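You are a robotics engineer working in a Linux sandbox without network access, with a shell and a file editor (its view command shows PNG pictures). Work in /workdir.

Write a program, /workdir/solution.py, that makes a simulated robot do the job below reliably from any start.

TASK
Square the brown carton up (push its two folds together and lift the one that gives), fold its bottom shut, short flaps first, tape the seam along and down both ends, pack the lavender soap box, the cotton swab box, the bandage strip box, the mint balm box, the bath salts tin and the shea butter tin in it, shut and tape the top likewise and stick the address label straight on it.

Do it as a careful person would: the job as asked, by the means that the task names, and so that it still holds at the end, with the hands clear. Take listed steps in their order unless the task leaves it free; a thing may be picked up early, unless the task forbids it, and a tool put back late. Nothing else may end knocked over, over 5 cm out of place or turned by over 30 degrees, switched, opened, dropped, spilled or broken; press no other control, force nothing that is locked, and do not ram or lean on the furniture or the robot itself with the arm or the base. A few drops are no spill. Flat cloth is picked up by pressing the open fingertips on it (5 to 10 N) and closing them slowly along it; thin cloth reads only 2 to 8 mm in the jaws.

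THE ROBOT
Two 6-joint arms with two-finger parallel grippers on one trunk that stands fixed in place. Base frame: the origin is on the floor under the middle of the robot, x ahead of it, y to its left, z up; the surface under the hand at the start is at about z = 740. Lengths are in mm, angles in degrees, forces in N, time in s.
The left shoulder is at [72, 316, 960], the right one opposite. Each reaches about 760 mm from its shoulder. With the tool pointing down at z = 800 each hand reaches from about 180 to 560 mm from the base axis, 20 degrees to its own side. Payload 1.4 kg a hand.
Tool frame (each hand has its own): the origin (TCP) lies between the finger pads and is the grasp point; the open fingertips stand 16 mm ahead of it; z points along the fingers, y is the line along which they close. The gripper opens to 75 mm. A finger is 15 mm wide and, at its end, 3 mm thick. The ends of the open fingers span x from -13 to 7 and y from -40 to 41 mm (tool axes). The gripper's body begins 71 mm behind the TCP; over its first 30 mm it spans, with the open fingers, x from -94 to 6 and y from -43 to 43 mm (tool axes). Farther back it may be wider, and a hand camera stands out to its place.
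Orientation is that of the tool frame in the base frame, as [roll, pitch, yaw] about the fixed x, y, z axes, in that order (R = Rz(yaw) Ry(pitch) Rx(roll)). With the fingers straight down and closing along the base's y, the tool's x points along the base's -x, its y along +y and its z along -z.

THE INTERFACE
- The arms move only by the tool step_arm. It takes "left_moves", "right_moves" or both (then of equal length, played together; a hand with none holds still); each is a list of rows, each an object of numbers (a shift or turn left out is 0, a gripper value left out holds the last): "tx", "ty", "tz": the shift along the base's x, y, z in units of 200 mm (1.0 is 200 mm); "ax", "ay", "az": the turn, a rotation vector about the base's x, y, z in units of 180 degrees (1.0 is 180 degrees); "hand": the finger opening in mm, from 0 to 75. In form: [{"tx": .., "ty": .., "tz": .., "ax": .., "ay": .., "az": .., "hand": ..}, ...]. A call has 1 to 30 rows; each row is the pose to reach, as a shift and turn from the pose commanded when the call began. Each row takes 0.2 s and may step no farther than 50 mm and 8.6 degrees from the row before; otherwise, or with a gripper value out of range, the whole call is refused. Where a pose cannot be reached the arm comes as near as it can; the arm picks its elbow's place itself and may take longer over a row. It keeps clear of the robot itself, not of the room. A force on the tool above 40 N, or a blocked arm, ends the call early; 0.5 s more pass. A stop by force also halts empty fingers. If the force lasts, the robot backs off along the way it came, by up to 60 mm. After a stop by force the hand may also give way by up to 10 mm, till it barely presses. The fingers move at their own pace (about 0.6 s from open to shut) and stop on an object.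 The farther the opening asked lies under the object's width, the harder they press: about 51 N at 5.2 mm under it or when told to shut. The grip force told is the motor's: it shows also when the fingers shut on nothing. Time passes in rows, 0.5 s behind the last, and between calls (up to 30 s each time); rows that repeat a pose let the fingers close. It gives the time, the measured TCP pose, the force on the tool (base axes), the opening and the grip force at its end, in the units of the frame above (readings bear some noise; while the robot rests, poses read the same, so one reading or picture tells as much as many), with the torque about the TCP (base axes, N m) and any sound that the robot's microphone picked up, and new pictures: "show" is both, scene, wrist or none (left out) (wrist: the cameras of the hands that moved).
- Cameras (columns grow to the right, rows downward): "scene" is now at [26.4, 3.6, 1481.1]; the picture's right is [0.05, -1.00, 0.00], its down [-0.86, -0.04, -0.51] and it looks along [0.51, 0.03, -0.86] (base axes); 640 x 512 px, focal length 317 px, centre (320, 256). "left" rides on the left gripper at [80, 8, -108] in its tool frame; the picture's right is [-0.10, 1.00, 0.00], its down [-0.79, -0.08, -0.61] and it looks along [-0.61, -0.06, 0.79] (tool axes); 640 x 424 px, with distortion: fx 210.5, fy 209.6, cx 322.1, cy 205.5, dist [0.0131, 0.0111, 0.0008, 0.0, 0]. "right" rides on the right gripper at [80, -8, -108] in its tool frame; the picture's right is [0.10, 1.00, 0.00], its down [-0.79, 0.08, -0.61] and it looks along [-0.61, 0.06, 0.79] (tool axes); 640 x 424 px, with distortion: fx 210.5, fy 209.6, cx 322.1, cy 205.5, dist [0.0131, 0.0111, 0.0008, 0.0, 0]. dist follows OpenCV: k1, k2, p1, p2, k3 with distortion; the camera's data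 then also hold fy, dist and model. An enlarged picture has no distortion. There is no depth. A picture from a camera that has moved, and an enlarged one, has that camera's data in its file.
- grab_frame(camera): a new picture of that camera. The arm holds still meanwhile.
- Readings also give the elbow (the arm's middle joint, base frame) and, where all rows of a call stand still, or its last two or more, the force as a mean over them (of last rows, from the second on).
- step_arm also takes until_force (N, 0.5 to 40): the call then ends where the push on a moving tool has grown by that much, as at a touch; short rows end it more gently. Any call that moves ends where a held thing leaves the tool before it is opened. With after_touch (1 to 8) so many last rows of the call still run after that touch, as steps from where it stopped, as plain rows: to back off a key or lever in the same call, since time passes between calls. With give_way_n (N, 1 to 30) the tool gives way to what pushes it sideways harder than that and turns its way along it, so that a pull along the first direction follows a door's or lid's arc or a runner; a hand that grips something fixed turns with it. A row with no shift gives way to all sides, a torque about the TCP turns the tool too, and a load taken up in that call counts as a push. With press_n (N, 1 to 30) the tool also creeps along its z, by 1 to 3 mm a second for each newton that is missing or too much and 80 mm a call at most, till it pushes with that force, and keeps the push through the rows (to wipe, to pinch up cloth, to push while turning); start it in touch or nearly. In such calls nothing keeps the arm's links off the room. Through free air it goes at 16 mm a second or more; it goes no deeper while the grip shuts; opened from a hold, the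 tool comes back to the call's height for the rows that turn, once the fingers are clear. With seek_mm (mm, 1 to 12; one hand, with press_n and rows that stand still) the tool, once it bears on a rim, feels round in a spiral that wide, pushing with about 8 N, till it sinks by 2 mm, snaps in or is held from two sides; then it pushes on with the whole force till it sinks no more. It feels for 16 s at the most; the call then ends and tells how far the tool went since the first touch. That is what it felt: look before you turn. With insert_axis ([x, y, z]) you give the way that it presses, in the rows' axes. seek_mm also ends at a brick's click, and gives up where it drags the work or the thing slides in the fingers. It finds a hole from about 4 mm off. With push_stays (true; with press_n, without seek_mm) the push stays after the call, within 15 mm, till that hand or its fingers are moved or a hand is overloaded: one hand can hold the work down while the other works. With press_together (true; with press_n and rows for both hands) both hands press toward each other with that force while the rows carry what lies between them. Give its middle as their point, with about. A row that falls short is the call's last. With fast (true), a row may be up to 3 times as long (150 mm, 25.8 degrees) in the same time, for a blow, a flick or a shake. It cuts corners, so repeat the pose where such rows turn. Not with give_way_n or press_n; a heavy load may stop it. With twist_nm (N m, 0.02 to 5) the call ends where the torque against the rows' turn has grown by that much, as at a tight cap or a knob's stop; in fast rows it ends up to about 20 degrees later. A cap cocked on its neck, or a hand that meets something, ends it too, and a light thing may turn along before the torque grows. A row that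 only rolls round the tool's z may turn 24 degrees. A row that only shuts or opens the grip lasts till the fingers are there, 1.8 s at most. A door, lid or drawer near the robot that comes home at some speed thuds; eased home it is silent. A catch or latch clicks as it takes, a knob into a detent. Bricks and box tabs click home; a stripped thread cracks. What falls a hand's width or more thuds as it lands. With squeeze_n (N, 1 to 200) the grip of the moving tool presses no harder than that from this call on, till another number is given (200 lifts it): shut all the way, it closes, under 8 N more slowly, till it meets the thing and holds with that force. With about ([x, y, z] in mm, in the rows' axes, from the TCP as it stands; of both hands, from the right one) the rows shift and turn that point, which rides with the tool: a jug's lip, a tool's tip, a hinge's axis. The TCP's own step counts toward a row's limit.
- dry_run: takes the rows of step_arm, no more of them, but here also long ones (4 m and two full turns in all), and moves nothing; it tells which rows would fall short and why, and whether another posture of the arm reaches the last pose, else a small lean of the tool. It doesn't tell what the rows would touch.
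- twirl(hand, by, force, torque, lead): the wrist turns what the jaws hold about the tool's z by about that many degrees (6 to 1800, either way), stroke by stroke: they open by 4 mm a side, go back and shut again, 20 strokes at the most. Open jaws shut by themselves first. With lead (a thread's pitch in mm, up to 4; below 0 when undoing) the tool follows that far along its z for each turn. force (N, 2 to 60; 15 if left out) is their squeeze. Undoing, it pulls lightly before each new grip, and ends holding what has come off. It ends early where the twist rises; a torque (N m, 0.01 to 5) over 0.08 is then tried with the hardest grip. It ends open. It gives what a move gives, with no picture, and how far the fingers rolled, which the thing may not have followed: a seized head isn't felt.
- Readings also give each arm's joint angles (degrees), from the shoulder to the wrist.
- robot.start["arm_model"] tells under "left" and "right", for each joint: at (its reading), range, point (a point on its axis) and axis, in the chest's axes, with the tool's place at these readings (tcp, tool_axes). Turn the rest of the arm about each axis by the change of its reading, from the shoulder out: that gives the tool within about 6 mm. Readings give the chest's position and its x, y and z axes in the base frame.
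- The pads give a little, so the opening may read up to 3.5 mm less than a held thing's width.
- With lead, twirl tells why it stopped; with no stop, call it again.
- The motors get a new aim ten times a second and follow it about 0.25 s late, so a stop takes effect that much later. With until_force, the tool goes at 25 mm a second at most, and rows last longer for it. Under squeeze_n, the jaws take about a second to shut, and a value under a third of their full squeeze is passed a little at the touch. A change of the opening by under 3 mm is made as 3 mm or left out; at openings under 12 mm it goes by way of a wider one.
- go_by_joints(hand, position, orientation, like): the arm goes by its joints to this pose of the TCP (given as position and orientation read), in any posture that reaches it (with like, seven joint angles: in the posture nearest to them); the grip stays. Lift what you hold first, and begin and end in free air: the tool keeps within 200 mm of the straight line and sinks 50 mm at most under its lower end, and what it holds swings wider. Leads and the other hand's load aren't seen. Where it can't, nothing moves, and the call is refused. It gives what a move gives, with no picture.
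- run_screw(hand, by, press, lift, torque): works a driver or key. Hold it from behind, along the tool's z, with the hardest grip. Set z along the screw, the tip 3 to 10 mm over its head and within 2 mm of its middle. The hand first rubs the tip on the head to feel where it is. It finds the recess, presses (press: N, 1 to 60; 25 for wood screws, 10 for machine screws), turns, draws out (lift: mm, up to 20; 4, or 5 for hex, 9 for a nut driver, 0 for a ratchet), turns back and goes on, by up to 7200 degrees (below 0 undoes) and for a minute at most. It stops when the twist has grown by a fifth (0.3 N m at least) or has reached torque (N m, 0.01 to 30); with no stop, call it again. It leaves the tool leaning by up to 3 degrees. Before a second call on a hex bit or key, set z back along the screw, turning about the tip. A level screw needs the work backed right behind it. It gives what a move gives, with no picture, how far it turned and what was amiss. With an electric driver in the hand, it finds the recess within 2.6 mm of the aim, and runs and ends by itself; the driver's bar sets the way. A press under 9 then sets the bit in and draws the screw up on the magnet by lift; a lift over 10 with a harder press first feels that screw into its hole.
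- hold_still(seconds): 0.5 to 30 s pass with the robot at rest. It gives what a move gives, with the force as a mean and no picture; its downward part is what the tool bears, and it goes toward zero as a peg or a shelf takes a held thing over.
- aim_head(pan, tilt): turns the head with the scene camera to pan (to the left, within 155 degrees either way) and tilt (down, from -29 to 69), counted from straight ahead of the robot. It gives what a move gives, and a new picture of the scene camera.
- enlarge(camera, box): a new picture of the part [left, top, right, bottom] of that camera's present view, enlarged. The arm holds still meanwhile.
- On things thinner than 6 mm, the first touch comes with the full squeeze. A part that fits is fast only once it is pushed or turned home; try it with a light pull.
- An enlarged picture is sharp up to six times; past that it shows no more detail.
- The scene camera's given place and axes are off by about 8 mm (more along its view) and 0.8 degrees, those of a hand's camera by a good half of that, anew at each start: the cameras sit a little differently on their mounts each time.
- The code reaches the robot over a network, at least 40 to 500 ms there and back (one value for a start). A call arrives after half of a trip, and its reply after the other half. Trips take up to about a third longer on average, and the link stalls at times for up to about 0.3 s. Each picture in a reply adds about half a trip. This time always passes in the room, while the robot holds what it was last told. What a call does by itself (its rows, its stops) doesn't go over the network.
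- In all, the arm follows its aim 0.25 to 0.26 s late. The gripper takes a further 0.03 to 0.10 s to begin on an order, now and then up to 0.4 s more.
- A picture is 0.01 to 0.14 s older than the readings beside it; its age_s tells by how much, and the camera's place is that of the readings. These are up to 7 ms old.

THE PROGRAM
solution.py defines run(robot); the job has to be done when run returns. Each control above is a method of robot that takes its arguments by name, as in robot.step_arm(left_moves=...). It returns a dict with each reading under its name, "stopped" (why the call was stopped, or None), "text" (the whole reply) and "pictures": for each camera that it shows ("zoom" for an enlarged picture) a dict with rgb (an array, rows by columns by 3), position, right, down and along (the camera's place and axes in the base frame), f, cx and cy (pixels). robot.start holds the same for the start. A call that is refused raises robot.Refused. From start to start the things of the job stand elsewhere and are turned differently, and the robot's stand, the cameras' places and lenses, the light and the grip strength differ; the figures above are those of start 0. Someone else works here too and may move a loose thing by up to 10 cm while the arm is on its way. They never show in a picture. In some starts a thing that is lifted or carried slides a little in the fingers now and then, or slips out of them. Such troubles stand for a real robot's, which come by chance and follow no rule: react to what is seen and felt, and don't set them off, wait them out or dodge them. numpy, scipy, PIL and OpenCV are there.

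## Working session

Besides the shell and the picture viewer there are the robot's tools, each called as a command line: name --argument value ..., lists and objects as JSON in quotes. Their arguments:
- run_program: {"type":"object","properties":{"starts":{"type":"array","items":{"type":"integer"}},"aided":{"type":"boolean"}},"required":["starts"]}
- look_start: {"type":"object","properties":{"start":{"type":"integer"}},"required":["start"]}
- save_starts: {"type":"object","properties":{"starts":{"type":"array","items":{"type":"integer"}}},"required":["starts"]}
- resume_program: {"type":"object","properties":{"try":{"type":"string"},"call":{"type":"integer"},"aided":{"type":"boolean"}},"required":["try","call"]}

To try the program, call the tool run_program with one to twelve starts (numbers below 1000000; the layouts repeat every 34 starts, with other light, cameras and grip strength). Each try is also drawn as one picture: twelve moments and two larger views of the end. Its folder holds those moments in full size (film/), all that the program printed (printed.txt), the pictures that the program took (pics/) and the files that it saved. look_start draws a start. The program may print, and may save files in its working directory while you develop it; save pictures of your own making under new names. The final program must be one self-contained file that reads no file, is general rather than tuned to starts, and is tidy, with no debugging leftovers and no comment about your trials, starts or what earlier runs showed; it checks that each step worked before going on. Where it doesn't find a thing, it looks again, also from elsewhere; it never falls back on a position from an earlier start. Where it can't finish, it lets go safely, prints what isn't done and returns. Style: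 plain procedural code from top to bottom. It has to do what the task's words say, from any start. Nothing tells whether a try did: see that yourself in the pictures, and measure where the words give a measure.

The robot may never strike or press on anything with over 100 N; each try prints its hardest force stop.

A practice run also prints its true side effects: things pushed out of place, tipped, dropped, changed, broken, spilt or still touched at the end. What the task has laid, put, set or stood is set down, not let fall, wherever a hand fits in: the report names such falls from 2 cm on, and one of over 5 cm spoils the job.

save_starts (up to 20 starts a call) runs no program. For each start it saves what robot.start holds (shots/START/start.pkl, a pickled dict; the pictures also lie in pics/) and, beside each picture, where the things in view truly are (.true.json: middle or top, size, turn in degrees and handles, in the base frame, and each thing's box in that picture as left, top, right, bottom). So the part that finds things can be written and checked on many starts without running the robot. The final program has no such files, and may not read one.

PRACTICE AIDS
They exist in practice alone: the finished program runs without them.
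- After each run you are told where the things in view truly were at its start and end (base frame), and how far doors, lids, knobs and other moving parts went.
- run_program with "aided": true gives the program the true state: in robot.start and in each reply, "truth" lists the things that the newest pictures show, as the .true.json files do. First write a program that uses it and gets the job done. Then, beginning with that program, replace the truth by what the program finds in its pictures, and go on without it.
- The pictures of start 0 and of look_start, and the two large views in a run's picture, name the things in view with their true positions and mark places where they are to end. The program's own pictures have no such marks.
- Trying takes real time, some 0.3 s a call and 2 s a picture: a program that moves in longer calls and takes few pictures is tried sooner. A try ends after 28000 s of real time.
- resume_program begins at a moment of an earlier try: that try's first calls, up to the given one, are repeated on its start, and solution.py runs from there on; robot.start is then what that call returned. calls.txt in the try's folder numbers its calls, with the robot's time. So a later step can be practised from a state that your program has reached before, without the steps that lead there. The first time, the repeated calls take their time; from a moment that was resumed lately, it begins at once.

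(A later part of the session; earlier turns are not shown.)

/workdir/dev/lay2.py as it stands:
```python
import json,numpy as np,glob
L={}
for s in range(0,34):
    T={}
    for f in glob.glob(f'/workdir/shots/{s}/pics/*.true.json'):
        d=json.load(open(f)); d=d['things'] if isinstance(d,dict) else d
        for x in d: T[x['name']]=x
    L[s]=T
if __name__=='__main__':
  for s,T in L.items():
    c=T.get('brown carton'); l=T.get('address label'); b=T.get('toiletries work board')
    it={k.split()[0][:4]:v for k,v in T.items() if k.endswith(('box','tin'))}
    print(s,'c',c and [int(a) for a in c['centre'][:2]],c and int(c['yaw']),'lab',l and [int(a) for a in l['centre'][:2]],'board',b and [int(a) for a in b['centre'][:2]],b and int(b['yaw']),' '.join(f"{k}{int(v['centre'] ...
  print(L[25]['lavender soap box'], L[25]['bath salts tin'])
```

```bash
cd /workdir/src; cat f_square.py g_shut.py h_tape.py
```

```text
# ---------------------------------------------------------------- squaring the carton up and turning it over

def leaning(hand, yaw, lean):
    """Fingers that point down and lean out to the hand's own side of the carton, the camera toward the robot."""
    v = frame(yaw)[1]
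    return rot(v, -SIDE[hand] * lean) @ tool_axes(-Z, -v)


def slide_flat(robot):
    """Slides the flat carton under two fingertips to where both its folds have room."""
    def press(hand, t, height, down, drag=0):
        place = spot(partway(box, goal, t), 3 - 90 * SIDE[hand], -25, 12 + height)
        return pushing(hand, place, leaning(hand, -90, 35), drag * unit(goal[0] - box[0]) - down * Z)
    label = state['label'][0]
    goal = vec(min(490, label[0] + 15), label[1] + 418, TABLE), -90
    for _ in range(4):
        box = find_carton(robot, 'flat', 130, 28)
        if close_to(box, goal, 14, 4):
            return
        move_both(robot, press, [(0, 170, 0), (0, 30, 0)], grips={'left': 0, 'right': 0})
        see('hover')  # dbg
        move_both(robot, press, [(0, -2, 0), (0, -2, 6)], mm=8)
        move_both(robot, press, [(t, -2, 6, 5) for t in np.linspace(0, 1, 5)] + [(1, -2, 6, 3)], mm=12, rest=1)
        hands('dragged')  # dbg
        move_both(robot, press, [(1, -3, 0), (1, 50, 0)], mm=12)
        park(robot)
        state['carton'] = goal
    raise Trouble('the flat carton does not slide')


def open_tube(robot, box, shift=115):
    """Pushes the two folds together, lifts the right one and bends the tube past square, so that it springs back to square."""
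    u, v = frame(box[1])

    def left(off, height, lean, down=0, push=0, slide=0):
        return pushing('left', spot(box, slide - 191 - off, 0, height), leaning('left', box[1], lean), push * u - down * Z)

    def right(angle, push, slide=0, off=0):
        along = 35 + slide + off + 154 * cs(angle)[0] + np.interp(angle, [0, 90, 135], [2, 5, 24])
        height = 154 * cs(angle)[1] + np.interp(angle, [0, 40, 90, 135], [2, -8, -18, -16])
        way = -rot(v, -angle * np.interp(angle, [90, 135], [0.2, 0.45])) @ u
        return pushing('right', spot(box, along, 0, height), leaning('right', box[1], np.interp(angle, [10, 60], [6, 20])), push * way)
    move(robot, left=[left(6, h, 22) for h in (120, 20)], right=[up(right(0, 0, off=12), h) for h in (120, 20)], grips={'left': 0, 'right': 0})
    move(robot, left=[left(6, 0, 22), left(6, -2, 22, 6)], right=right(0, 0, off=12), mm=6, rest=1)
    hands('down')  # dbg
    move(robot, right=right(0, 3, -8), mm=6)
    move(robot, left=left(6, -1, 22, 5, 23), right=right(0, 24, -8), mm=6, rest=1)
    hands('squeezed')  # dbg
    move(robot, right=right(9, 24, -8), mm=3, rest=1)
    hands('9'); see('9')  # dbg
    stages = ((20, 19), (35, 11), (50, 7), (68, 5))
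    move(robot, left=[left(6, -1, 22, 5, f) for _, f in stages], right=[right(a, f, -8) for a, f in stages], mm=7, rest=1)
    hands('68'); see('68')  # dbg
    move(robot, left=[left(4, 14, 22, 0, 4), left(0, 14, 30, 0, 4, 0.6 * shift), left(0, 14, 55, 0, 4, shift)],
         right=[right(68, 4, -6), right(68, 4, 0.6 * shift), right(72, 4, shift)], mm=10, deg=4, rest=1)
    move(robot, left=left(2, 9, 55, 0, 6, shift), right=[right(a, 6, shift) for a in (75, 90, 105)], mm=8, rest=1)
    move(robot, right=[right(a, 7, shift) for a in (120, 135)], mm=8, rest=1)
    hands('135'); see('135')  # dbg
    wait(robot, 8)
    move(robot, left=left(8, 10, 55, slide=shift), right=[right(120, 3, shift), right(100, 0, shift, 4), right(85, 0, shift, 20)], mm=10)
    move(robot, left=[left(40, 30, 55, slide=shift), left(110, 200, 40, slide=shift)], right=up(right(85, 0, shift, 60), 130))
    park(robot)
    state['carton'] = spot(box, shift - 77), box[1]


def square_up(robot):
    for _ in range(3):
        slide_flat(robot)
        open_tube(robot, state['carton'])
        view = look(robot, spot(state['carton'], height=80), 260)
        fits = {shear: carton_in(view, 'tube', state['carton'], 40, 12, shear) for shear in (-30, -15, 0, 15, 30, 60)}
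        shear = max(fits, key=lambda shear: fits[shear][1])
        say('shear', shear, [100 * f[1] for f in fits.values()], creases()); noted('tube', *fits[shear][0], fits[shear][1])  # dbg
        if fits[shear][1] > 0.6:
            state['carton'] = fits[shear][0]
            return
    raise Trouble('the carton does not open')


def stand_up(robot, depth, goal):
    """The left hand takes the lying carton by its upper near flap and stands it on its far end, at the goal."""
    box = state['carton']
    edges = (spot(box, 0, depth / 2), box[1]), (spot(goal, 8, -80), goal[1])

    def hold(t, turn, tool_turn, back=0, lift=0):
        edge, yaw = partway(*edges, t)
        u, v = frame(yaw)
        R = rot(u, -tool_turn) @ tool_axes(u + v, -u)
        return edge + rot(u, -turn) @ ((22 - depth) * v + 154 * Z - 15 * u) - back * R[:, 2] + lift * Z, R
    move(robot, left=[hold(0, 0, 24, 70, 70), hold(0, 0, 14, 55, 4)], grips={'left': 50}, rest=1)
    move(robot, left=hold(0, 0, 14, 0, 4), mm=12, rest=1)
    hands('at flap', ['left'])  # dbg
    held = grip(robot, 'left', 0, squeeze_n=30)
    hands('gripped', ['left']); see('gripped')  # dbg
    way = [hold(min(1, 1.4 * t), 86 * t, max(14, 86 * t), 0, 28 * min(1, 4 * t, 4.3 - 4 * t)) for t in np.linspace(0.1, 1, 10)]
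    move(robot, left=way, mm=15, deg=4)
    move(robot, left=hold(1, 90, 86, 0, -5), mm=6, rest=1)
    state['carton'] = goal
    hands('down', ['left']); see('down')  # dbg
    grip(robot, 'left', 40)
    move(robot, left=hold(1, 90, 86, 70), mm=15)
    park(robot, 'left')


def closing_place():
    """Where the carton stands best for shutting it, clear of the card, the boards and the table's edge."""
    label = state['label'][0]
    return vec(np.clip(470, label[0] - 100, label[0] - 5), max(-30, label[1] + 342), TABLE), -66


def stand_bottom_up(robot):
    stand_up(robot, 246, closing_place())
    find_carton(robot, (BOTTOM_UP, OPEN))
    say('goal', *closing_place(), creases())  # dbg


# ---------------------------------------------------------------- folding the flaps

def lid_of(box, height):
    """The carton's place at the level of its upper hinges, and its yaw."""
    return spot(box, height=height), box[1]


def crease_short_flaps(robot, height):
    """Bends both short flaps well in at once, so that the carton stays put and they stay leaning in."""
    lid = lid_of(state['carton'], height)
    u, v = frame(lid[1])

    def push(hand, angle):
        inward, (c, s) = SIDE[hand] * u, cs(angle)
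        place = lid[0] - 4 * Z - 110 * inward + np.interp(angle, [30, 90], [62, 54]) * (c * Z + s * inward) + 5 * (s * Z - c * inward)
        return tip_pose(place, tool_axes(cs(32)[1] * inward - cs(32)[0] * Z + 0.25 * v, -inward))
    move(robot, **{hand: [up(push(hand, -25), 60), push(hand, -20)] for hand in SIDE}, grips={'left': 0, 'right': 0})
    for angles in ((-5, 8, 18), (28, 40), (52, 64), (78, 92), (106, 118)):
        lead(robot, **{hand: [push(hand, angle) for angle in angles] for hand in SIDE}, mm=8)
    hands('creased'); see('creased')  # dbg
    wait(robot, 6)
    move(robot, **{hand: [push(hand, angle) for angle in (100, 70, 40)] + [up(push(hand, 40), 90)] for hand in SIDE}, mm=20)
    park(robot)
    find_carton(robot, (height, CREASED), 30, 10)
    say(creases())  # dbg


def fold_long_flaps(robot, height):
    """The right hand's sloping side holds down what is folded, while the left takes each long flap by its end and rolls it in."""
    lid = lid_of(state['carton'], height)
    u, v = frame(lid[1])

    def press(above, across=22, along=0):
        R = tool_axes(cs(50)[0] * rot(Z, -6) @ -u - cs(50)[1] * Z, Z)
        return tip_pose(spot(lid, along, across, above), R, vec(-51, 0, -20))

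    def flap(side, angle, back=0, down=0):
        turn, (c, s) = rot(u, side * angle), cs(30 if side > 0 else 21)
        R = turn @ tool_axes(c * u - s * Z, -Z)
        return spot(lid, -98, side * 75, -down) + turn @ (56 * Z) - back * R[:, 2], R
    near, far = -1, 1
    move(robot, right=[press(160), press(100)], left=[flap(near, 0, 90, -90), flap(near, 0, 50)], grips={'left': 40})
    move(robot, right=press(25), left=flap(near, 0), mm=12, rest=1)
    grip(robot, 'left', 0, squeeze_n=35)
    move(robot, right=press(-12), mm=6, rest=1)
    hands('pressed'); see('pressed')  # dbg
    move(robot, left=[flap(near, angle, down=3) for angle in np.linspace(0, 48, 7)], mm=6, deg=4, rest=1)
    hands('near 48'); see('near 48')  # dbg
    move(robot, right=press(75), mm=12)
    move(robot, left=[flap(near, angle, down=4) for angle in np.linspace(48, 76, 4)], right=press(75, -35, 30), mm=10, deg=4, rest=1)
    move(robot, right=press(8, -35, 30), mm=8, rest=1)
    hands('taken'); see('taken')  # dbg
    grip(robot, 'left', 12)
    move(robot, left=flap(near, 76, 45, 4), mm=10)
    move(robot, right=press(-5, -35, 30), mm=6, rest=1)
    move(robot, left=[flap(near, 50, 70, -20), flap(far, 0, 70, -10), flap(far, 0, 45)], grips={'left': 40})
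    move(robot, left=flap(far, 0), mm=12, rest=1)
    grip(robot, 'left', 0)
    hands('far gripped'); see('far gripped')  # dbg
    move(robot, left=[flap(far, angle, down=3) for angle in np.linspace(0, 60, 7)], mm=6, deg=4, rest=20)
    hands('far 60'); see('far 60')  # dbg
    move(robot, right=press(70, -35, 30), mm=12)
    move(robot, right=press(70, 0, 35), grips={'right': 44}, rest=1)
    move(robot, right=press(28, 0, 35), mm=8, rest=1)
    grip(robot, 'left', 12)
    move(robot, left=flap(far, 60, 45, 3), mm=10)
    move(robot, right=press(-8, 0, 35), mm=6, rest=1)
    hands('both flat'); see('both flat')  # dbg
    wait(robot, 6)
    move(robot, right=press(100, 0, 35), left=up(flap(far, 60, 70), 80), mm=15)
    park(robot)
    find_carton(robot, (height, FOLDED), 30, 10)
    say(creases())  # dbg


def twist(robot, height, goal):
    """Turns and shifts the standing carton between two fingertips that bear on the middles of its end walls."""
    box = state['carton']

    def touch(hand, t, off, above=-30, push=0):
        now, s = partway(box, goal, t), SIDE[hand]
        u, v = frame(now[1])
        R = rot(v, -18) @ tool_axes(-Z, -v) if hand == 'left' else rot(u, 28) @ tool_axes(-Z, -u)
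        return pushing(hand, spot(now, -s * (118 + off), 0, height + above), R, s * push * u)
    move_both(robot, touch, [(0, 30, 120), (0, 22)], grips={'left': 0, 'right': 0}, mm=25)
    move_both(robot, touch, [(t, 0, -30, 4 if height == BOTTOM_UP else 7) for t in np.linspace(0, 1, 6)], mm=7, rest=2)
    hands('twisted')  # dbg
    move_both(robot, touch, [(1, 22)], mm=10)
    move_both(robot, touch, [(1, 30, 120)], mm=25)
    park(robot)
    state['carton'] = goal


def bring_to(robot, shape, goal, mm=15, deg=4):
    for _ in range(3):
        if close_to(state['carton'], goal, mm, deg):
            return
        twist(robot, shape[0], goal)
        find_carton(robot, shape)
        say('goal', *goal)  # dbg
    if not close_to(state['carton'], goal, 2 * mm, 2 * deg):
        raise Trouble('the carton does not slide')


def taping_place():
    place = closing_place()[0]
    return place, np.interp(place[1], [-30, 25], [-38, -30])


# ---------------------------------------------------------------- taping

# In the gun's axes: x from the handle to the head, z upward as it lies.
ROLLER, GUN_MIDDLE, GUN_WEIGHT = vec(235, -34, 0), vec(108, 16, 0), 4.2


def gun_hold(origin, G, flipped, weight=GUN_WEIGHT, force=np.zeros(3)):
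    """The command for the right hand on the gun's handle, under the gun's weight and a force on its roller.
    Flipped: with the hand's camera toward the gun's head, which is how it can tape."""
    target = origin + G @ vec(52 if flipped else 25, 0, -4), G @ tool_axes(-Z, X if flipped else -X)
    return braced('right', target, [(origin + G @ GUN_MIDDLE, -weight * Z), (origin + G @ ROLLER, force)])


def over_gun(gun, flipped, height, weight=0):
    return gun_hold(gun[0] + height * Z, rot(Z, gun[1]), flipped, weight)


def holds_gun():
    return 16 < gap('right') < 28


def take_gun(robot, flipped):
    sure = False
    for _ in range(5):
        gun = state['gun']
        move(robot, right=[over_gun(gun, flipped, 130), over_gun(gun, flipped, 55)], grips={'right': 56}, rest=1)
        if sure or handle_shows(look(robot, gun[0], 120), gun):
            move(robot, right=over_gun(gun, flipped, 0), mm=12, rest=1)
            grip(robot, 'right', 0, squeeze_n=200)
            if holds_gun():
                move(robot, right=[over_gun(gun, flipped, h, GUN_WEIGHT) for h in (3, 45)], mm=12, rest=1)
                if holds_gun():
                    return
            hands('no gun', ['right'])  # dbg
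            grip(robot, 'right', 56)
        park(robot, 'right')
        state['gun'] = find_gun(robot, *gun)
        sure = close_to(state['gun'], gun, 4, 3)
    raise Trouble('the tape gun does not stay in the hand')


def lay_gun(robot, gun, flipped):
    move(robot, right=[over_gun(gun, flipped, h, GUN_WEIGHT) for h in (110, 50)], mm=18, deg=5, rest=1)
    move(robot, right=[over_gun(gun, flipped, 4, GUN_WEIGHT), over_gun(gun, flipped, 0)], mm=8, rest=2)
    grip(robot, 'right', 56)
    move(robot, right=over_gun(gun, flipped, 70), mm=20)
    park(robot, 'right')
    state['gun'] = find_gun(robot, *gun)


def turning_place():
    """Where the gun can lie crosswise on its board, so that the hand can take it the other way round."""
    label, yaw = state['label']
    return level(label + rot(Z, yaw) @ vec(-142, 163, 0), GUN_LEVEL), yaw - 90


def fetch_gun(robot):
    take_gun(robot, False)
    state.setdefault('gun home', state['gun'])
    move(robot, right=over_gun(state['gun'], False, 110, GUN_WEIGHT), mm=15)
    lay_gun(robot, turning_place(), False)
    take_gun(robot, True)
    move(robot, right=over_gun(state['gun'], True, 190, GUN_WEIGHT), mm=15, rest=2)


def return_gun(robot):
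    move(robot, right=over_gun(turning_place(), True, 190, GUN_WEIGHT), mm=25, deg=6)
    lay_gun(robot, turning_place(), True)
    take_gun(robot, False)
    move(robot, right=over_gun(state['gun'], False, 110, GUN_WEIGHT), mm=15)
    lay_gun(robot, state['gun home'], False)


def hold_flaps(robot, top):
    """The left hand's open fingertips press both long flaps shut, near their left end."""
    place, R = spot(top, -74), slant(30, top[1])
    move(robot, left=[tip_pose(place + h * Z, R) for h in (130, 60)], grips={'left': 58})
    move(robot, left=[pushing('left', place + h * Z, R, -f * Z) for h, f in ((35, 0), (20, 6), (5, 12))], mm=7)
    bear_down(robot, 'left', place, R, 16)
    hands('holding', ['left']); see('holding')  # dbg


def tape_seam(robot, height):
    """Rolls the tape up the right end, along the seam and down the left end, and tips the gun onto its blade."""
    top = lid_of(state['carton'], height + 2)
    u, v = frame(top[1])
    axes, trim = np.column_stack([u, v, Z]), np.zeros(3)

    def roller():
        p, R = pose('right')
        return (p + R @ tool_axes(-Z, X).T @ (ROLLER - vec(52, 0, -4)) - top[0]) @ axes

    def command(along, above, lean, force_u=0, force_z=0):
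        G = rot(v, -lean) @ np.column_stack([-Z, u, -v])
        return gun_hold(top[0] + axes @ (vec(along, 0, above) + trim) - G @ ROLLER, G, True, force=force_u * u + force_z * Z)

    def roll(*way, free=(0, 1, 0), mm=8):
        move(robot, right=[command(*w) for w in way], mm=mm, deg=3, rest=1)
        trim[:] = np.clip(trim + 0.7 * vec(*free) * (vec(way[-1][0], 0, way[-1][1]) - roller()), -15, 15)
        say('   roller', way[-1], roller(), trim)  # dbg
        return roller()
    hold_flaps(robot, top)
    state['heard'] = ''
    move(robot, right=[command(180, 90, 0), command(180, 20, 0)], mm=20, deg=5)
    roll((150, -56, 0), mm=15, free=(1, 1, 1))
    roll((140, -56, 0), free=(1, 1, 1))
    wall = roll((122, -56, 0, 4))[0]
    wall = roll((wall, -56, 0, 7))[0]
    see('wall', spot(top, 120), 150); say(DBG['truth'].get('red tape gun'))  # dbg
    roll((wall, -15, 0, 7, -2))
    for above in range(-6, 35, 5):
        along, _, face = roll((wall - 3, above, 0, 2.5, -2))
        if along < wall - 9:
            break
    along, _, face = roll((along, face - 3, 0, 2, 8))
    face = roll((along - 6, face, 0, 2, 9))[2]
    see('top', spot(top, 100), 150)  # dbg
    roll((wall - 70, face, 0, 2, 9), free=(1, 1, 0))
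    roll((wall - 114, face, 5, 2, 9), free=(1, 1, 0))
    place, R = spot(top, -40, 63), slant(55, -82)
    move(robot, left=[up(pose('left'), h) for h in (0, 25)], mm=12)
    move(robot, left=[tip_pose(spot(top, -90, 60, 35), slant(45, -65)), tip_pose(place + 12 * Z, R)], grips={'left': 0}, mm=20)
    move(robot, left=tip_pose(place - 2 * Z, R), mm=6)
    place = bear_down(robot, 'left', place, R, 20)
    hands('aside'); see('aside', top[0], 180)  # dbg
    end = wall / 2 - 186
    face = roll((-30, face, 20, 2, 9), (-60, face, 40, 2, 9), free=(1, 1, 0))[2]
    face = roll((-85, face, 54, 2, 9), free=(1, 1, 0))[2]
    roll((end + 26, face, 54, 2, 8), free=(1, 1, 0))
    for along in end + vec(20, 15, 10, 5, 0):
        if roll((along, face, 54, 1, 6))[2] < face - 8:
            break
    roll((end, face - 14, 54, 0, 2), (end - 2, face - 24, 54, 0, 1), free=(0, 1, 1))
    move(robot, left=pushing('left', place, R, -20 * Z - 4 * u), mm=6)
    end = roll((end, face - 24, 54, -4, 1), free=(0, 1, 1))[0]
    roll((end, face - 24, 54, -7, 1))
    see('last wall', spot(top, -100), 150)  # dbg
    roll((end, face - 40, 54, -7, 2), (end, face - 70, 52, -7, 2))
    state['heard'] = ''
    for lean in (44, 37, 30, 23):
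        roll((end, face - 70, lean, -5, 0))
        if 'snap' in state['heard']:
            break
    move(robot, left=pushing('left', place, R, -18 * Z), right=command(-170, -50, 35), mm=8)
    move(robot, right=[command(-180, 50, 35), command(-60, 70, 5)], mm=20, deg=5)
    move(robot, left=[tip_pose(tip('left') + h * Z, R) for h in (0, 25)], mm=10)
    move(robot, left=[tip_pose(tip('left') + 90 * Z + 80 * Y, R), PARK['left']])
```

```bash
cd /workdir/src; cat i_turn.py j_pack.py k_label.py z_run.py
```

```text
# ---------------------------------------------------------------- turning the carton upright

def tip_over(robot):
    """Both hands squeeze the end walls and tip the carton away from the robot onto its side."""
    label, place = state['label'][0], closing_place()[0]
    find_carton(robot, (BOTTOM_UP, SHUT))
    bring_to(robot, (BOTTOM_UP, SHUT), (place, bearing(place - 60 * X) - 90))
    place = vec(max(410, label[0] - 165), label[1] + 430, TABLE)
    box, goal = state['carton'], (place, bearing(place - 60 * X) - 90)
    ends = (spot(box, 0, -45), box[1]), (spot(goal, 0, 41), goal[1])

    def squeeze(hand, t, off, lift=0, push=0):
        middle, yaw = partway(*ends, t)
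        (u, v), inward = frame(yaw), SIDE[hand] * frame(yaw)[0]
        R = tool_axes(cs(77)[0] * rot(u, -20 - 90 * t) @ v + cs(77)[1] * inward, inward)
        place = middle + (np.dot(cs(90 * t), (128, 124)) + lift) * Z - (110 + off) * inward
        return pushing(hand, place - 6 * R[:, 0], R, push * inward)
    move_both(robot, squeeze, [(0, 50, 130), (0, 30)], grips={'left': 44, 'right': 44}, rest=1)
    move_both(robot, squeeze, [(0, 6), (0, 3, 0, 8)], mm=6, rest=2)
    hands('squeezed'); see('squeezed')  # dbg
    move_both(robot, squeeze, [(t, 3, 16, 8) for t in np.linspace(0, 1, 13)], mm=12, deg=4)
    move_both(robot, squeeze, [(1, 3, -3, 8)], mm=5, rest=2)
    state['carton'] = goal
    hands('down'); see('down')  # dbg
    move_both(robot, squeeze, [(1, 6, -3), (1, 30)], mm=8)
    move_both(robot, squeeze, [(1, 60, 110)])
    park(robot)
    find_carton(robot, 'one end shut')
    say('goal', *goal)  # dbg


def packing_place():
    """Near the things to pack, and broadside to the left shoulder."""
    label = state['label'][0]
    place = vec(max(350, label[0] - 130), label[1] + 465, TABLE)
    return place, bearing(place - arm_base('left', AS_READ)[0]) - 90


def carry(robot, goal):
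    """Slides the open carton along the table, a hand on each short flap."""
    def hold(hand, t, above):
        now = partway(box, goal, t)
        return spot(now, -110 * SIDE[hand], 0, UPRIGHT + FLAP - 4 + above), slant(22, now[1] + 90)
    for _ in range(3):
        box = find_carton(robot, (UPRIGHT, OPEN))
        say('goal', *goal)  # dbg
        if close_to(box, goal, 15, 5):
            return
        move_both(robot, hold, [(0, 80), (0, 40)], grips={'left': 50, 'right': 50})
        move_both(robot, hold, [(0, -18)], mm=12, rest=1)
        move_both(robot, hold, [(0, -18)], grips={'left': 0, 'right': 0}, squeeze_n=20, rest=7)
        move_both(robot, hold, [(t, -15) for t in np.linspace(0, 1, 6)], mm=10, deg=3, rest=2)
        hands('carried')  # dbg
        move_both(robot, hold, [(1, -18)], grips={'left': 40, 'right': 40}, rest=4)
        move_both(robot, hold, [(1, 70)], mm=20)
        park(robot)
        state['carton'] = goal
    if not close_to(find_carton(robot, (UPRIGHT, OPEN)), goal, 30, 10):
        raise Trouble('the open carton does not slide')


def stand_upright(robot):
    place, yaw = packing_place()
    stand_up(robot, 174, (place, max(yaw, -120)))
    carry(robot, packing_place())


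# ---------------------------------------------------------------- packing

FLOOR, RIM = TABLE + 8, TABLE + UPRIGHT + FLAP
# Each slot: toward which end it lies (0: in the middle), and whether in the far row. They are filled in this order.
SLOTS = {'box': [(1, True), (-1, True), (1, False), (-1, False)], 'tin': [(0, True), (0, False)]}


def hand_points(target, opening):
    """Points on the outline of the fingers, the gripper's body and its camera."""
    fingers = [(x, s * (opening / 2 + thick), z) for z, back, thick in ((16, -5, 3), (1, -18, 6), (-14, -32, 8), (-40, -62, 17), (-55, -94, 25))
               for x in np.linspace(back, 6, 4) for s in (-1, 1)]
    body = [(x, y, z) for x in (-94, -44, 6) for y in (-43, 0, 43) for z in (-71, -101)]
    camera = [(x, y, z) for x in (68, 92) for y in (-19, 19) for z in (-97, -119)]
    motor = [(x, y, z) for x, y in ((-73, 0), (-13, 0), (-43, 30), (-43, -30)) for z in (-130, -166, -196)]
    return target[0] + np.array(fingers + body + camera + motor) @ target[1].T


def clearance(points, name):
    """How far some points stay from the board, the open carton and all items still to pack but the named one."""
    solids = [(state['carton'], (LENGTH, WIDTH, RIM))]
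    solids += [(box, ITEMS[other][0] + BOARD * Z) for other, box in state['items'].items() if other != name]
    least = points[:, 2].min() - BOARD
    for (place, yaw), size in solids:
        beyond = np.abs((points - level(place, 0)) @ rot(Z, yaw)) - size * vec(0.5, 0.5, 1)
        least = min(least, beyond.max(1).min())
    return least


def hold_height(name):
    return max(ITEMS[name][0][2] - 12, 25)


def opening_for(name):
    return min(ITEMS[name][0][1] + 22, 75)


def plan_grasp(name, box):
    """The left hand's best pose on an item, and its lean: across a box, or from any side on a tin. None if all are out of reach."""
    tin, best = name.endswith('tin'), (-np.inf, None)
    for yaw in np.arange(0, 360, 20) if tin else (box[1], box[1] + 180):
        for lean in (0, -7, 7, 14) if tin else (35, 28, 42, 50):
            for tilt in (0, -6, 6, -12, 12):
                place = spot((level(box[0], BOARD), yaw), 0 if tin else -10, 0, hold_height(name) + abs(tilt) / 3)
                target = place, rot(frame(yaw)[0], tilt) @ slant(lean, yaw)
                room = min(margin('left', up(target, h)) for h in (0, 60))
                if room > 2:
                    free = min(clearance(hand_points(up(target, h), opening_for(name)), name) for h in (0, 20, 40, 60))
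                    merit = min(room, 12) / 2 + min(free, 8) - abs(tilt) - abs(lean - (0 if tin else 35)) / 2
                    if free > 2.5 and merit > best[0]:
                        best = merit, (target, lean)
    return best[1]


def draw_near(robot, name, places):
    """A fingertip on its top draws an item that is out of reach toward a free place on the board. False if there is no such way."""
    box, top = state['items'][name], BOARD + ITEMS[name][0][2]
    base = arm_base('left', AS_READ)[0]
    for goal in sorted(places, key=lambda place: norm(place - base)):
        way = np.linspace(level(box[0], top), level(goal, top), 6)
        swept = np.vstack([patch(level(p, BOARD + 20), box[1], *ITEMS[name][0][:2], 5).reshape(-1, 3) for p in way])
        if norm(way[-1] - way[0]) < 30 or clearance(swept, name) < 4 or plan_grasp(name, (goal, box[1])) is None:
            continue
        for lean in range(20, 65, 5):
            for roll in (0, 90, -90):
                R = slant(lean, bearing(box[0] - base)) @ rot(Z, roll)
                poses = [tip_pose(p, R) for p in (way[0] + 50 * Z, *way)]
                if all(margin('left', p) > 4 and clearance(hand_points(p, 0), name) > 5 for p in poses):
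                    pull = unit(way[-1] - way[0])
                    way -= 8 * pull
                    move(robot, left=[up(poses[0], 130), poses[0]], grips={'left': 0})
                    move(robot, left=[tip_pose(way[0], R), pushing('left', way[0], R, -4 * Z)], mm=7, rest=1)
                    move(robot, left=[pushing('left', p, R, 2 * pull - 4 * Z) for p in way], mm=8, rest=1)
                    hands('drawn', ['left'])  # dbg
                    move(robot, left=[tip_pose(way[-1] + h * Z, R) for h in (0, 50)], mm=12)
                    park(robot, 'left')
                    state['items'][name] = find_item(robot, name, goal, 70)
                    return True
    return False


def way_in(name, slot, lean):
    """The left hand's poses from above the open carton down to a slot, its heel and its camera passing the rim one by one."""
    (end, far), (length, width, _) = slot, ITEMS[name][0]
    box, low = state['carton'], FLOOR + hold_height(name) + 6
    yaw = box[1] + (180 if end < 0 else 0)

    def at(along, across, z, tilt):
        R = rot(frame(box[1])[0], tilt) @ slant(np.clip(lean, 35, 40) if end else np.clip(lean, -3, 3), yaw)
        return level(spot(box, (end or 1) * along, across), z), R
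    across, tilt = (70 - width / 2, 20) if far else (-18, 2)
    if end:
        way = [(38, 0, RIM + 60, 0), (38, 0, RIM + 18, 0), (57, 0, RIM - 14, 0), (57, 0, RIM - 40, 0), (46, 0.15 * across, RIM - 75, 0.2 * tilt),
               (46, 0.85 * across, low + 38, 0.8 * tilt), (50, across, low + 14, tilt), (95 - length / 2, across, low + tilt / 5, tilt)]
    else:
        way = [(-6, 0, RIM + 65, 0), (-6, 0, RIM - 60, 0), (2, 0.25 * across, RIM - 84, 0.3 * tilt),
               (2, 0.9 * across, low + 42, 0.9 * tilt), (0, across, low + 20, tilt), (0, across, low + tilt / 5, tilt)]
    return [at(*w) for w in way]


def pack_item(robot, name, grasp, slot, sure):
    """Takes an item and sets it down in a slot. False if it is no longer where it was, or does not stay in the fingers."""
    def holds():
        return abs(gap('left') - ITEMS[name][0][1]) < 9
    (target, lean), box = grasp, state['items'][name]
    move(robot, left=[(level(target[0], RIM + 70), target[1]), up(target, 60)], grips={'left': opening_for(name)}, rest=1)
    seen = item_in(look(robot, level(box[0], BOARD + 20), 110), name, box[0], 30)
    if not sure and (seen is None or norm(seen[0] - box[0]) > 5):
        return False
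    lead(robot, left=target, mm=12, rest=1)
    grip(robot, 'left', 0, squeeze_n=12)
    hands('gripped', ['left'])  # dbg
    way = way_in(name, slot, lean)
    for poses, mm in ((up(target, 60), 12), ([(level(target[0], way[0][0][2]), target[1]), way[0]], 25)):
        if holds():
            move(robot, left=poses, mm=mm, deg=6, rest=1)
    if not holds():
        return False
    lead(robot, 8, left=way[1:], mm=10, deg=4, rest=1)
    hands('in', ['left']); see('in', half=180)  # dbg
    grip(robot, 'left', gap('left') + 10)
    move(robot, left=[up(way[-1], 22)] + way[-3::-1], mm=14, deg=5)
    return True


def pack(robot):
    near = state['label'][0] + vec(10, 805, 0)
    items = state['items'] = {name: find_item(robot, name, near, 220) for name in ITEMS}
    places, slots, sure = [box[0] for box in items.values()], {kind: list(slots) for kind, slots in SLOTS.items()}, None
    for _ in range(24):
        if not items:
            return
        grasps = ((name, plan_grasp(name, box)) for name, box in items.items())
        name, grasp = next(((name, grasp) for name, grasp in grasps if grasp), (None, None))
        if name is None:
            if not any(draw_near(robot, name, places) for name in items):
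                raise Trouble(', '.join(items) + ' cannot be reached')
            continue
        say('packing', name, grasp[1], bearing(-grasp[0][1][:, 0]))  # dbg
        packed = pack_item(robot, name, grasp, slots[name[-3:]][0], sure == name)
        if not packed:
            grip(robot, 'left', opening_for(name))
        park(robot, 'left')
        find_carton(robot, (UPRIGHT, OPEN), 30, 10)
        if packed:
            del items[name], slots[name[-3:]][0]
            inside()  # dbg
        else:
            before, items[name] = items[name], find_item(robot, name, items[name][0], 130)
            sure = name if close_to(before, items[name], 4, 5) else None
    raise Trouble(', '.join(items) + ' do not stay in the hand')


# ---------------------------------------------------------------- labelling

def label_hold(label, lean, along=0, above=0, back=0):
    """The right hand's pose with the near end of a label between its fingers, which close from above and below.
    Lean: by how much they point down, and by how much they tilt to the side."""
    u, v = frame(label[1])
    R = rot(v, lean[0]) @ rot(u, lean[1]) @ slant(90, label[1] + 9) @ rot(Z, -90)
    return spot(label, along - 55, -4, above) - back * R[:, 2], R


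def least_lean(label, least, *ways):
    leans = [(pitch, tilt) for tilt in (0, 3, 6, 9, 12) for pitch in range(least, 41, 2)]
    return next((lean for lean in leans if all(margin('right', label_hold(label, lean, *way)) > 1.6 for way in ways)), (36, 6))


def white_share(view, points):
    _, saturation, brightness = hsv(colours(view, points))
    return np.mean((saturation < 0.25) & (brightness > 0.55))


def take_label(robot):
    """Pinches the end of the label that stands out from the feeder, and peels it off."""
    for _ in range(3):
        label = state['label'] = find_label(robot, state['label'][0], 30)
        lean = least_lean(label, 8, (0, 0), (-30, 0), (0, 20))
        along, above = 37 * (vec(1, 0) + vec(-1, 1) * cs(lean[0]))
        low = min(above, 21 * cs(lean[0])[0] + 16 * cs(lean[0])[1] - 12)
        move(robot, right=[label_hold(label, (40, 0), -40, 130), label_hold(label, lean, -36, low)], grips={'right': 42}, rest=1)
        if white_share(look(robot, label[0], 120), patch(spot(label, 25), label[1], 56, 68)) > 0.6:
            lead(robot, 8, right=label_hold(label, lean, 0, low), mm=10, rest=2)
            see('at label', label[0], 110)  # dbg
            lead(robot, 8, right=label_hold(label, lean, along, above), mm=5, rest=5, grips={'right': 0}, squeeze_n=40)
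            hands('label', ['right']); say(lean); see('pinched', label[0], 110)  # dbg
            move(robot, right=[label_hold(label, lean, 0, above + h) for h in (20, 50, 110)], mm=8)
            move(robot, right=label_hold((label[0] + 170 * Y, label[1] - 20), (25, 0), 0, 140), mm=25, rest=1)
            if white_share(look(robot, label[0], 120), patch(spot(label, 20, -10), label[1], 50, 40)) < 0.3:
                return
        else:
            move(robot, right=label_hold(label, (40, 0), -40, 130))
        park(robot, 'right')
    raise Trouble('the label does not come off its feeder')


def label_on_top(robot, guess, length):
    """Place and yaw of the label on the carton, from so much of its length as lies flat; None if it does not show."""
    a, b = LABEL[0] / 2, LABEL[1] / 2
    edges = ring((a - length, -b, guess[0][2]), (a, -b, guess[0][2]), (a, b, guess[0][2]), (a - length, b, guess[0][2]))
    view = look(robot, guess[0], 130)
    place, yaw, score = fit_edges(view, edges[:4 if length == LABEL[0] else 3], *guess, 25, 20)
    found = level(place, guess[0][2]), yaw
    white = white_share(view, patch(spot(found, 20), yaw, 60, 60))
    noted('address label', place, yaw - 90, score, white)  # dbg
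    return found if score > 0.55 and white > 0.6 else None


def label_place(robot):
    """The middle of the near long flap."""
    box = find_carton(robot, (UPRIGHT, SHUT), 30, 10)
    return spot(box, 0, -35, UPRIGHT + 2), box[1]


def stick_label(robot):
    """Lays the label down from its far end, dabs it on while the right hand lets go, and then dabs it all over."""
    def dab(places, stay=False):
        way = [pushing('left', spot(goal, along, 0, above), slant(22, goal[1]), -force * Z)
               for along in places for above, force in ((14, 0), (0, 0), (0, 9), (0, 9), (0, 0), (14, 0))]
        for i in range(0, len(way), 6):
            move(robot, left=way[i:i + 3], mm=8, rest=3)
            if not (stay and i + 6 == len(way)):
                move(robot, left=way[i + 4:i + 6], mm=8)
    take_label(robot)
    goal = held = label_place(robot)
    lean = least_lean(goal, 18, (0, 10), (0, 12, 30), (14, 60))
    lowering = [(14, 75), (12, 45), (4, 25), (0, 4 + lean[0] / 3)]
    for last in (False, False, True):
        move(robot, right=[label_hold(held, lean, 14, 130), label_hold(held, lean, *lowering[0])], mm=25, deg=6, rest=1)
        lead(robot, 8, right=[label_hold(held, lean, *way) for way in lowering], mm=8, rest=2)
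        seen = label_on_top(robot, goal, 76)
        if seen is None:
            raise Trouble('the label is no longer in the fingers')
        if last or close_to(seen, goal, 9, 3):
            break
        move(robot, right=[label_hold(held, lean, *way) for way in lowering[::-1] + [(30, 100)]], mm=8)
        move(robot, right=label_hold((held[0] - 200 * Y, held[1]), lean, 30, 130), mm=25)
        goal = label_place(robot)
        turn = goal[1] - seen[1]
        held = goal[0] + rot(Z, turn) @ (held[0] - seen[0]), held[1] + turn
    move(robot, left=[tip_pose(spot(goal, 45, 0, above), slant(22, goal[1])) for above in (130, 30)], grips={'left': 44})
    dab((47, 28), stay=True)
    grip(robot, 'right', 8)
    move(robot, right=[label_hold(held, lean, 0, 10, 18), label_hold(held, lean, 0, 14, 50)], mm=5)
    move(robot, right=label_hold(held, lean, 0, 60, 80))
    park(robot, 'right')
    move(robot, left=[up(pose('left'), h) for h in (0, 14)], mm=8)
    dab((10, -10, -28, -47))
    grip(robot, 'left', 0)
    dab((-38, 0, 38))
    park(robot, 'left')
    goal = label_place(robot)
    seen = label_on_top(robot, goal, LABEL[0])
    say('label', DBG['truth'].get('address label'), creases())  # dbg
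    if seen is None or not close_to(seen, goal, 25, 7):
        raise Trouble('the label does not lie straight')


# ---------------------------------------------------------------- the job

def survey(robot):
    look_wide(robot)
    label = find_label(robot, vec(500, -410), 140)
    state['label'] = label = find_label(robot, label[0], 20)
    state['gun'] = find_gun(robot, label[0] + vec(-120, 109, 0), 0)
    state['carton'] = level(label[0] + vec(-20, 400, 0), TABLE), -90


JOB = (('calibrating', calibrate), ('finding the things', survey), ('squaring the carton up', square_up),
       ('standing it bottom up', stand_bottom_up),
       ('creasing', lambda robot: crease_short_flaps(robot, BOTTOM_UP)),
       ('folding', lambda robot: fold_long_flaps(robot, BOTTOM_UP)),
       ('turning', lambda robot: bring_to(robot, (BOTTOM_UP, FOLDED), taping_place())),
       ('fetching the gun', fetch_gun), ('taping', lambda robot: tape_seam(robot, BOTTOM_UP)), ('returning', return_gun),
       ('tipping', tip_over), ('standing upright', stand_upright), ('packing', pack),
       ('carrying', lambda robot: carry(robot, closing_place())),
       ('creasing', lambda robot: crease_short_flaps(robot, UPRIGHT)),
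       ('folding', lambda robot: fold_long_flaps(robot, UPRIGHT)),
       ('turning', lambda robot: bring_to(robot, (UPRIGHT, FOLDED), taping_place())),
       ('fetching the gun', fetch_gun), ('taping', lambda robot: tape_seam(robot, UPRIGHT)), ('returning', return_gun),
       ('labelling', stick_label))


def run(robot):
    robot = harness(robot)  # dbg
    begin(robot)
    for number, (name, step) in enumerate(JOB):
        if skipped(number, name): continue  # dbg
        try:
            step(robot)
        except (Trouble, robot.Refused) as trouble:
            print(f'Stopped at {name}: {trouble}. Not done: {", ".join(name for name, _ in JOB[number:])}.')
            break
    else: skipped(len(JOB), 'end')  # dbg
    finished()  # dbg
```

```bash
cd /workdir/src; cat y_dbg.py mk.py; cat t/fake.py t/fake_extra.py; ls t
```

```text
# ---------------------------------------------------------------- debug harness (not in the final build)
import base64, pickle, time
np.set_printoptions(suppress=True, linewidth=200)
DBG = {'calls': 0, 'truth': {}, 'log': {}, 'first': 0, 'last': 999}


class Counting:
    def __init__(self, robot):
        self.robot, self.start, self.Refused = robot, robot.start, robot.Refused

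    def __getattr__(self, name):
        def call(**k):
            DBG['calls'] += 1
            reply = getattr(self.robot, name)(**k)
            t = reply.get('truth')
            if t and reply.get('pictures'):
                DBG['truth'] = {x['name'].replace('brown carton ', ''): x for x in (t['things'] if isinstance(t, dict) else t)}
                DBG['log'][DBG['calls']] = DBG['truth']
            return reply
        return call


def fmt(a):
    if isinstance(a, (np.ndarray, list, tuple)):
        try:
            return '[' + ' '.join(f'{x:.1f}'.rstrip('0').rstrip('.') for x in np.ravel(np.array(a, float))) + ']'
        except Exception:
            return str(a)
    if isinstance(a, dict):
        return f"{fmt(a['centre'])} y{a['yaw']} t{a['tilt']}"
    return f'{a:.2f}' if isinstance(a, (float, np.floating)) else str(a)


def say(*a):
    print(f"#{DBG['calls']}", *[fmt(x) for x in a])


def called(now, stopped):
    if stopped or now.get('heard'):
        say('  !!', str(stopped)[:150] if stopped else '', now.get('heard') or '')


def looked(reply):
    pass


def true_middle(shape):
    c = DBG['truth'].get('brown carton')
    if not c:
        return None
    p, yaw = vec(*c['centre']), c['yaw']
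    v = frame(yaw)[1]
    if shape == 'flat':
        return p + 77 * frame(yaw)[0], yaw
    if shape == 'tube':
        return p, yaw
    if shape == 'one end shut':
        return p - 37 * v, yaw
    return p + (75 if p[2] > 840 else -75) * v, yaw


def noted(name, p, yaw, *scores):
    t = true_middle(name) if name in LYING or isinstance(name, tuple) else (vec(*DBG['truth'][name]['centre']), DBG['truth'][name]['yaw']) if name in DBG['truth'] else None
    if p is None:
        say('  saw no', name, '' if t is None else t[0])
    else:
        say('  saw', str(name), p[:2], f'{yaw:.1f}', 'score', *scores, *([] if t is None else ['err', (p - t[0])[:2], f'{wrapped(yaw - t[1], 180):.1f}']))


def creases():
    c = DBG['truth'].get('brown carton')
    s = '' if c is None else f"c{fmt(c['centre'])} y{c['yaw']} t{c['tilt']} "
    return s + ' '.join(''.join(w[0] for w in k.split()) + f"={v['now']:.0f}" for k, v in DBG['truth'].items()
                        if 'now' in v and ('wall' not in k or k == 'left wall'))


def hands(tag='', which=('left', 'right')):
    s = ''
    for h in which:
        (p, R), (pa, Ra) = pose(h), aim(h)
        s += f" | {h[0]} p{fmt(p.round(0))} e{fmt((p - pa).round(0))} a{fmt(rotvec(R @ Ra.T).round(0))} F{fmt(np.round(state['now'][h + '_wrist_force']))} g{gap(h):.0f}"
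    say(tag, s)


def see(tag, point=None, half=220):
    if DBG.get('quiet'):
        return
    look(DBG['robot'], state['carton'][0] + 120 * Z if point is None else point, half)
    say(tag, creases())


def harness(robot):
    DBG['robot'] = Counting(robot)
    return DBG['robot']


def skipped(i, name):
    robot = DBG['robot']
    if i == 0 and 'resume' in DBG:
        saved = pickle.loads(base64.b64decode(DBG['resume']))
        DBG['first'], DBG['calls'] = saved.pop('_stage'), saved.pop('_call')
        state.update(saved)
    pickle.dump(DBG['log'], open('truth.pkl', 'wb'))
    if i < DBG['first'] or i > DBG['last'] + 1:
        return True
    if i > DBG['first']:
        wait(robot, 0.5)
        saved = {k: v for k, v in state.items() if k != 'now'}
        saved['wide'] = {k: v for k, v in state['wide'].items() if k != 'rgb'}
        pickle.dump({**saved, '_stage': i, '_call': DBG['calls']}, open(f'ck{i}.pkl', 'wb'))
    print(f"== stage {i} {name} call {DBG['calls']} t={state['now']['t']:.0f}")
    return i > DBG['last']


def finished():
    if DBG.get('blind'):
        DBG['robot'].aim_head(pan=120, tilt=-25)
    pickle.dump(DBG['log'], open('truth.pkl', 'wb'))


def inside():
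    t = true_middle((98, OPEN))
    if t:
        say('  in:', *[f"{n[:4]}{fmt(((x['centre'] - level(t[0], FLOOR)) @ rot(Z, t[1])).round(0))}{wrapped(x['yaw'] - t[1], 180):.0f}/{x['tilt']}"
                       for n, x in DBG['truth'].items() if n in ITEMS and norm((x['centre'] - t[0])[:2]) < 130])


#!/usr/bin/env python3
"""mk.py final | mk.py [last=N] [quiet] [from=RUN_DIR:STAGE] [extra.py]"""
import sys, glob, base64, pickle, re, py_compile, os
os.chdir('/workdir/src')
args = sys.argv[1:]
parts = sorted(f for f in glob.glob('[a-x]_*.py'))
text = ''.join(open(f).read() for f in parts)
main = open('z_run.py').read()
if 'final' in args:
    text = ''.join(l for l in (text + main).splitlines(True) if not l.rstrip().endswith('# dbg'))
    text = text.rstrip() + '\n'
else:
    text += open('y_dbg.py').read() + main
    for a in args:
        if a.startswith('last='): text += f"\nDBG['last'] = {int(a[5:])}\n"
        elif a == 'quiet': text += "\nDBG['quiet'] = True\n"
        elif a.startswith('from='):
            d, i = a[5:].split(':')
            d = (glob.glob(f'/workdir/runs/{d}') or glob.glob(f'/workdir/runs/{d}*'))[0]
            raw = open(f'{d}/ck{i}.pkl', 'rb').read()
            text += f"\nDBG['resume'] = {base64.b64encode(raw)!r}\n"
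            print('resume', os.path.basename(d), 'call', pickle.loads(raw)['_call'])
        else: text += '\n' + open(a).read()
open('/workdir/solution.py', 'w').write(text)
py_compile.compile('/workdir/solution.py', doraise=True)
os.system('python3 -m pyflakes /workdir/solution.py 2>/dev/null')
"""fake.py LAYOUTS [first-last stage] : kinematic dry run with reach and collision report"""
import sys, glob, inspect, collections
src=''.join(open(f).read() for f in sorted(glob.glob('/workdir/src/[a-x]_*.py')))+open('/workdir/src/z_run.py').read()
src=''.join(l for l in src.splitlines(True) if not l.rstrip().endswith('# dbg')).replace('range(-6, 35, 5)','(12,)').replace('wall - 3, above','wall - 14, above')
exec(src)
import json
exec(open('/workdir/dev/lay2.py').read().split("if __name__")[0]); TRUTH=L
W={}; REP={}
_braced=braced; _eased=eased
def where():
    f=inspect.currentframe().f_back; names=[]
    while f:
        if f.f_code.co_name not in ('play','move','move_both','lead','eased','braced','pushing','note','grip','<genexpr>','<lambda>','<module>','check','go','roll','bear_down','gun_hold','over_gun','command'): 
            return f"{W['stage']}:{f.f_code.co_name}:{src.splitlines()[f.f_lineno-1].strip()[12:72]}"
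        f=f.f_back
def note(kind,val):
    k=(where(),kind); REP.setdefault(k,{}); REP[k][W['n']]=min(REP[k].get(W['n'],1e9),val)
def braced(hand,target,loads):
    c=_braced(hand,target,loads); return _eased(hand,target)
def eased(hand,target,spare=1.5):
    e=_eased(hand,target,spare)
    if spare>1.2:
        d=norm(rotvec(e[1]@target[1].T))
        if d>4: note('eased '+hand[0],-d)
    return e
def seg(a,b,r,n): return [(*(a+(b-a)*t),r) for t in np.linspace(0,1,n)]
def spheres(hand,q):
    sh,el,w1,w2,p,R=chain(hand,q); T=lambda *a:p+R@vec(*a)
    S=seg(sh,el,45,6)+seg(el,w1,44,8)+seg(w1,w2,38,3)+seg(w2,T(-43,0,-100),32,3)
    S+=[(*T(x,y,-82),24) for x in (-75,-45,-15) for y in (-22,22)]+[(*T(80,0,-108),17),(*T(0,0,8),9),(*T(-12,0,-18),17),(*T(-25,0,-45),26)]
    ax=np.cross(unit(w2-w1),np.cross(Z,unit(level(w2-sh,0))))
    return np.array(S),np.array(seg(el,w1,40,6)+seg(w1,w2,34,2)+seg(w2,w2-62*ax,30,3))
def boxd(P,r,place,yaw,size,top):
    b=np.abs((P-level(place,0))@rot(Z,yaw))-vec(size[0]/2,size[1]/2,top)
    return (np.linalg.norm(np.maximum(b,0),axis=1)+np.minimum(b.max(1),0)-r).min()
def check():
    S={h:spheres(h,state['aim'][h]) for h in SIDE}
    a,b=S['left'][0],S['right'][0]
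    d=(np.linalg.norm(a[:,None,:3]-b[None,:,:3],axis=2)-a[:,3:]-b[None,:,3]).min()
    if d<8: note('arms',d)
    lab,ly=state['label']
    for h in SIDE:
        P=hand_points(aim(h),W['gap'][h]); r=np.r_[np.zeros(len(P)),S[h][1][:,3]]; P=np.vstack([P,S[h][1][:,:3]])
        fn=where().split(':')[1]
        obs={'feeder':(spot(state['label'],26),ly,(118,120),824),'label':(lab,ly,(114,76),825)}
        d=np.where((P[:,2]-r<1005)&(P[:,1]>lab[1]+180),(lab[0]+138+0.5*(P[:,2]-740)-P[:,0])*.89-r,99).min()
        if d<6: note(h[0]+' card',d)
        if 'label' in W['stage']: del obs['label']
        if not(h=='right' and W['stage'].split()[1] in('fetching','taping','returning')):
            g=state['gun']; obs.update(handle=(spot(g,2),g[1],(125,22),795),roll=(spot(g,129,27),g[1]+45,(96,96),803),head=(spot(g,205,-10),g[1],(90,70),803))
        if 'packing' not in W['stage']:
            for n,bx in W['items'].items(): obs['item']=min([obs.get('item'),(bx[0],bx[1],ITEMS[n][0],BOARD+ITEMS[n][0][2])],key=lambda o:1e9 if o is None else boxd(P,r,*o))
        for n,o in obs.items():
            d=boxd(P,r,*o)
            if d<6: note(h[0]+' '+n,d)
        d=(P[:,2]-r).min()-TABLE
        if d<4 and fn not in('open_tube',): note(h[0]+' table',d)
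def play(robot,rows,grips=None,**o):
    for h,g in (grips or {}).items(): W['gap'][h]=g if g else (22 if 'take_gun' in where() else W.get('w',0) if 'pack_item' in where() else 0)
    for i in range(len(next(iter(rows.values())))):
        for h in rows:
            q,m=solve_arm(h,rows[h][i]); state['aim'][h]=q
            if m<0: note('reach '+h[0],m)
        if i%2: check()
        W['t']+=.2
    W['t']+=.8
def motor_angles(h): return state['aim'][h]
def gap(h): return W['gap'][h]
def wait(r,s): W['t']+=s
look=look_wide=lambda *a:None
def find_carton(r,*a): return state['carton']
def carton_in(v,s,b,*a): return b,.7
def find_gun(r,p,y): return p,y
handle_shows=lambda *a:True
def find_item(r,name,near,half): return W['items'][name] if half>200 else (level(near,0),W['items'][name][1])
def item_in(v,name,c,*a): W['w']=ITEMS[name][0][1]; W['order'].append(name[:4]); return c,0
_draw=draw_near
def draw_near(r,name,places):
    ok=_draw(r,name,places)
    if ok: W['order'].append('DRAW-'+name[:4])
    return ok
exec(open('/workdir/src/t/fake_extra.py').read())
lo,hi=map(int,(sys.argv[2] if len(sys.argv)>2 else '2-99').split('-'))
for n in (range(34) if sys.argv[1]=='all' else map(int,sys.argv[1].split(','))):
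    T=TRUTH[n]; l=T['address label']; lab=vec(*l['centre']),l['yaw']+90
    state.clear(); state.update(errors={h:USUAL[6:19] for h in SIDE},heard='snap',label=lab,gun=(level(spot(lab,-120,109),GUN_LEVEL),lab[1]))
    state['aim']={h:solve_arm(h,PARK[h])[0] for h in SIDE}
    c=T.get('brown carton'); state['carton']=(level(spot((vec(*c['centre']),c['yaw']),77),TABLE),c['yaw']) if c else (level(lab[0]+vec(-60,400,0),TABLE),-90)
    W.update(n=n,gap={'left':0,'right':0},t=0,order=[],items={k:(level(T[k]['centre'],0),T[k]['yaw']) for k in ITEMS})
    for i,(name,step) in enumerate(JOB):
        W['stage']=f'{i:02d} {name}'
        if name=='packing' and i==lo: state['carton']=packing_place()
        if i==lo and i>12: state['carton']=packing_place(); W['items']={}
        if lo<=i<=hi:
            try: step(None)
            except Trouble as e: print(n,name,'TROUBLE',e)
        if name=='packing':
            W['items']={}
            if lo<=i<=hi and W['order']!=[k[:4] for k in ITEMS]: print(n,*W['order'])
print('t',W['t'])
for (w,kind),r in sorted(REP.items()):
    worst=sorted(r,key=r.get)
    print(f"{w[:2]}{w[w.index(':'):]:74.74} {kind:9} n={len(r):2}",' '.join(f'{k}:{r[k]:.0f}' for k in worst[:5]))
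def find_label(r,*a): return state['label']
white_share=lambda v,p:1 if p.shape[1]>30 else 0
def label_on_top(r,g,l): return g
c1.py
c2.py
c3.py
card.py
cards.pkl
fake.py
fake_extra.py
items.py
lib.py
t_col.py
t_find.py
t_shows.py
t_table.py
v.py
```

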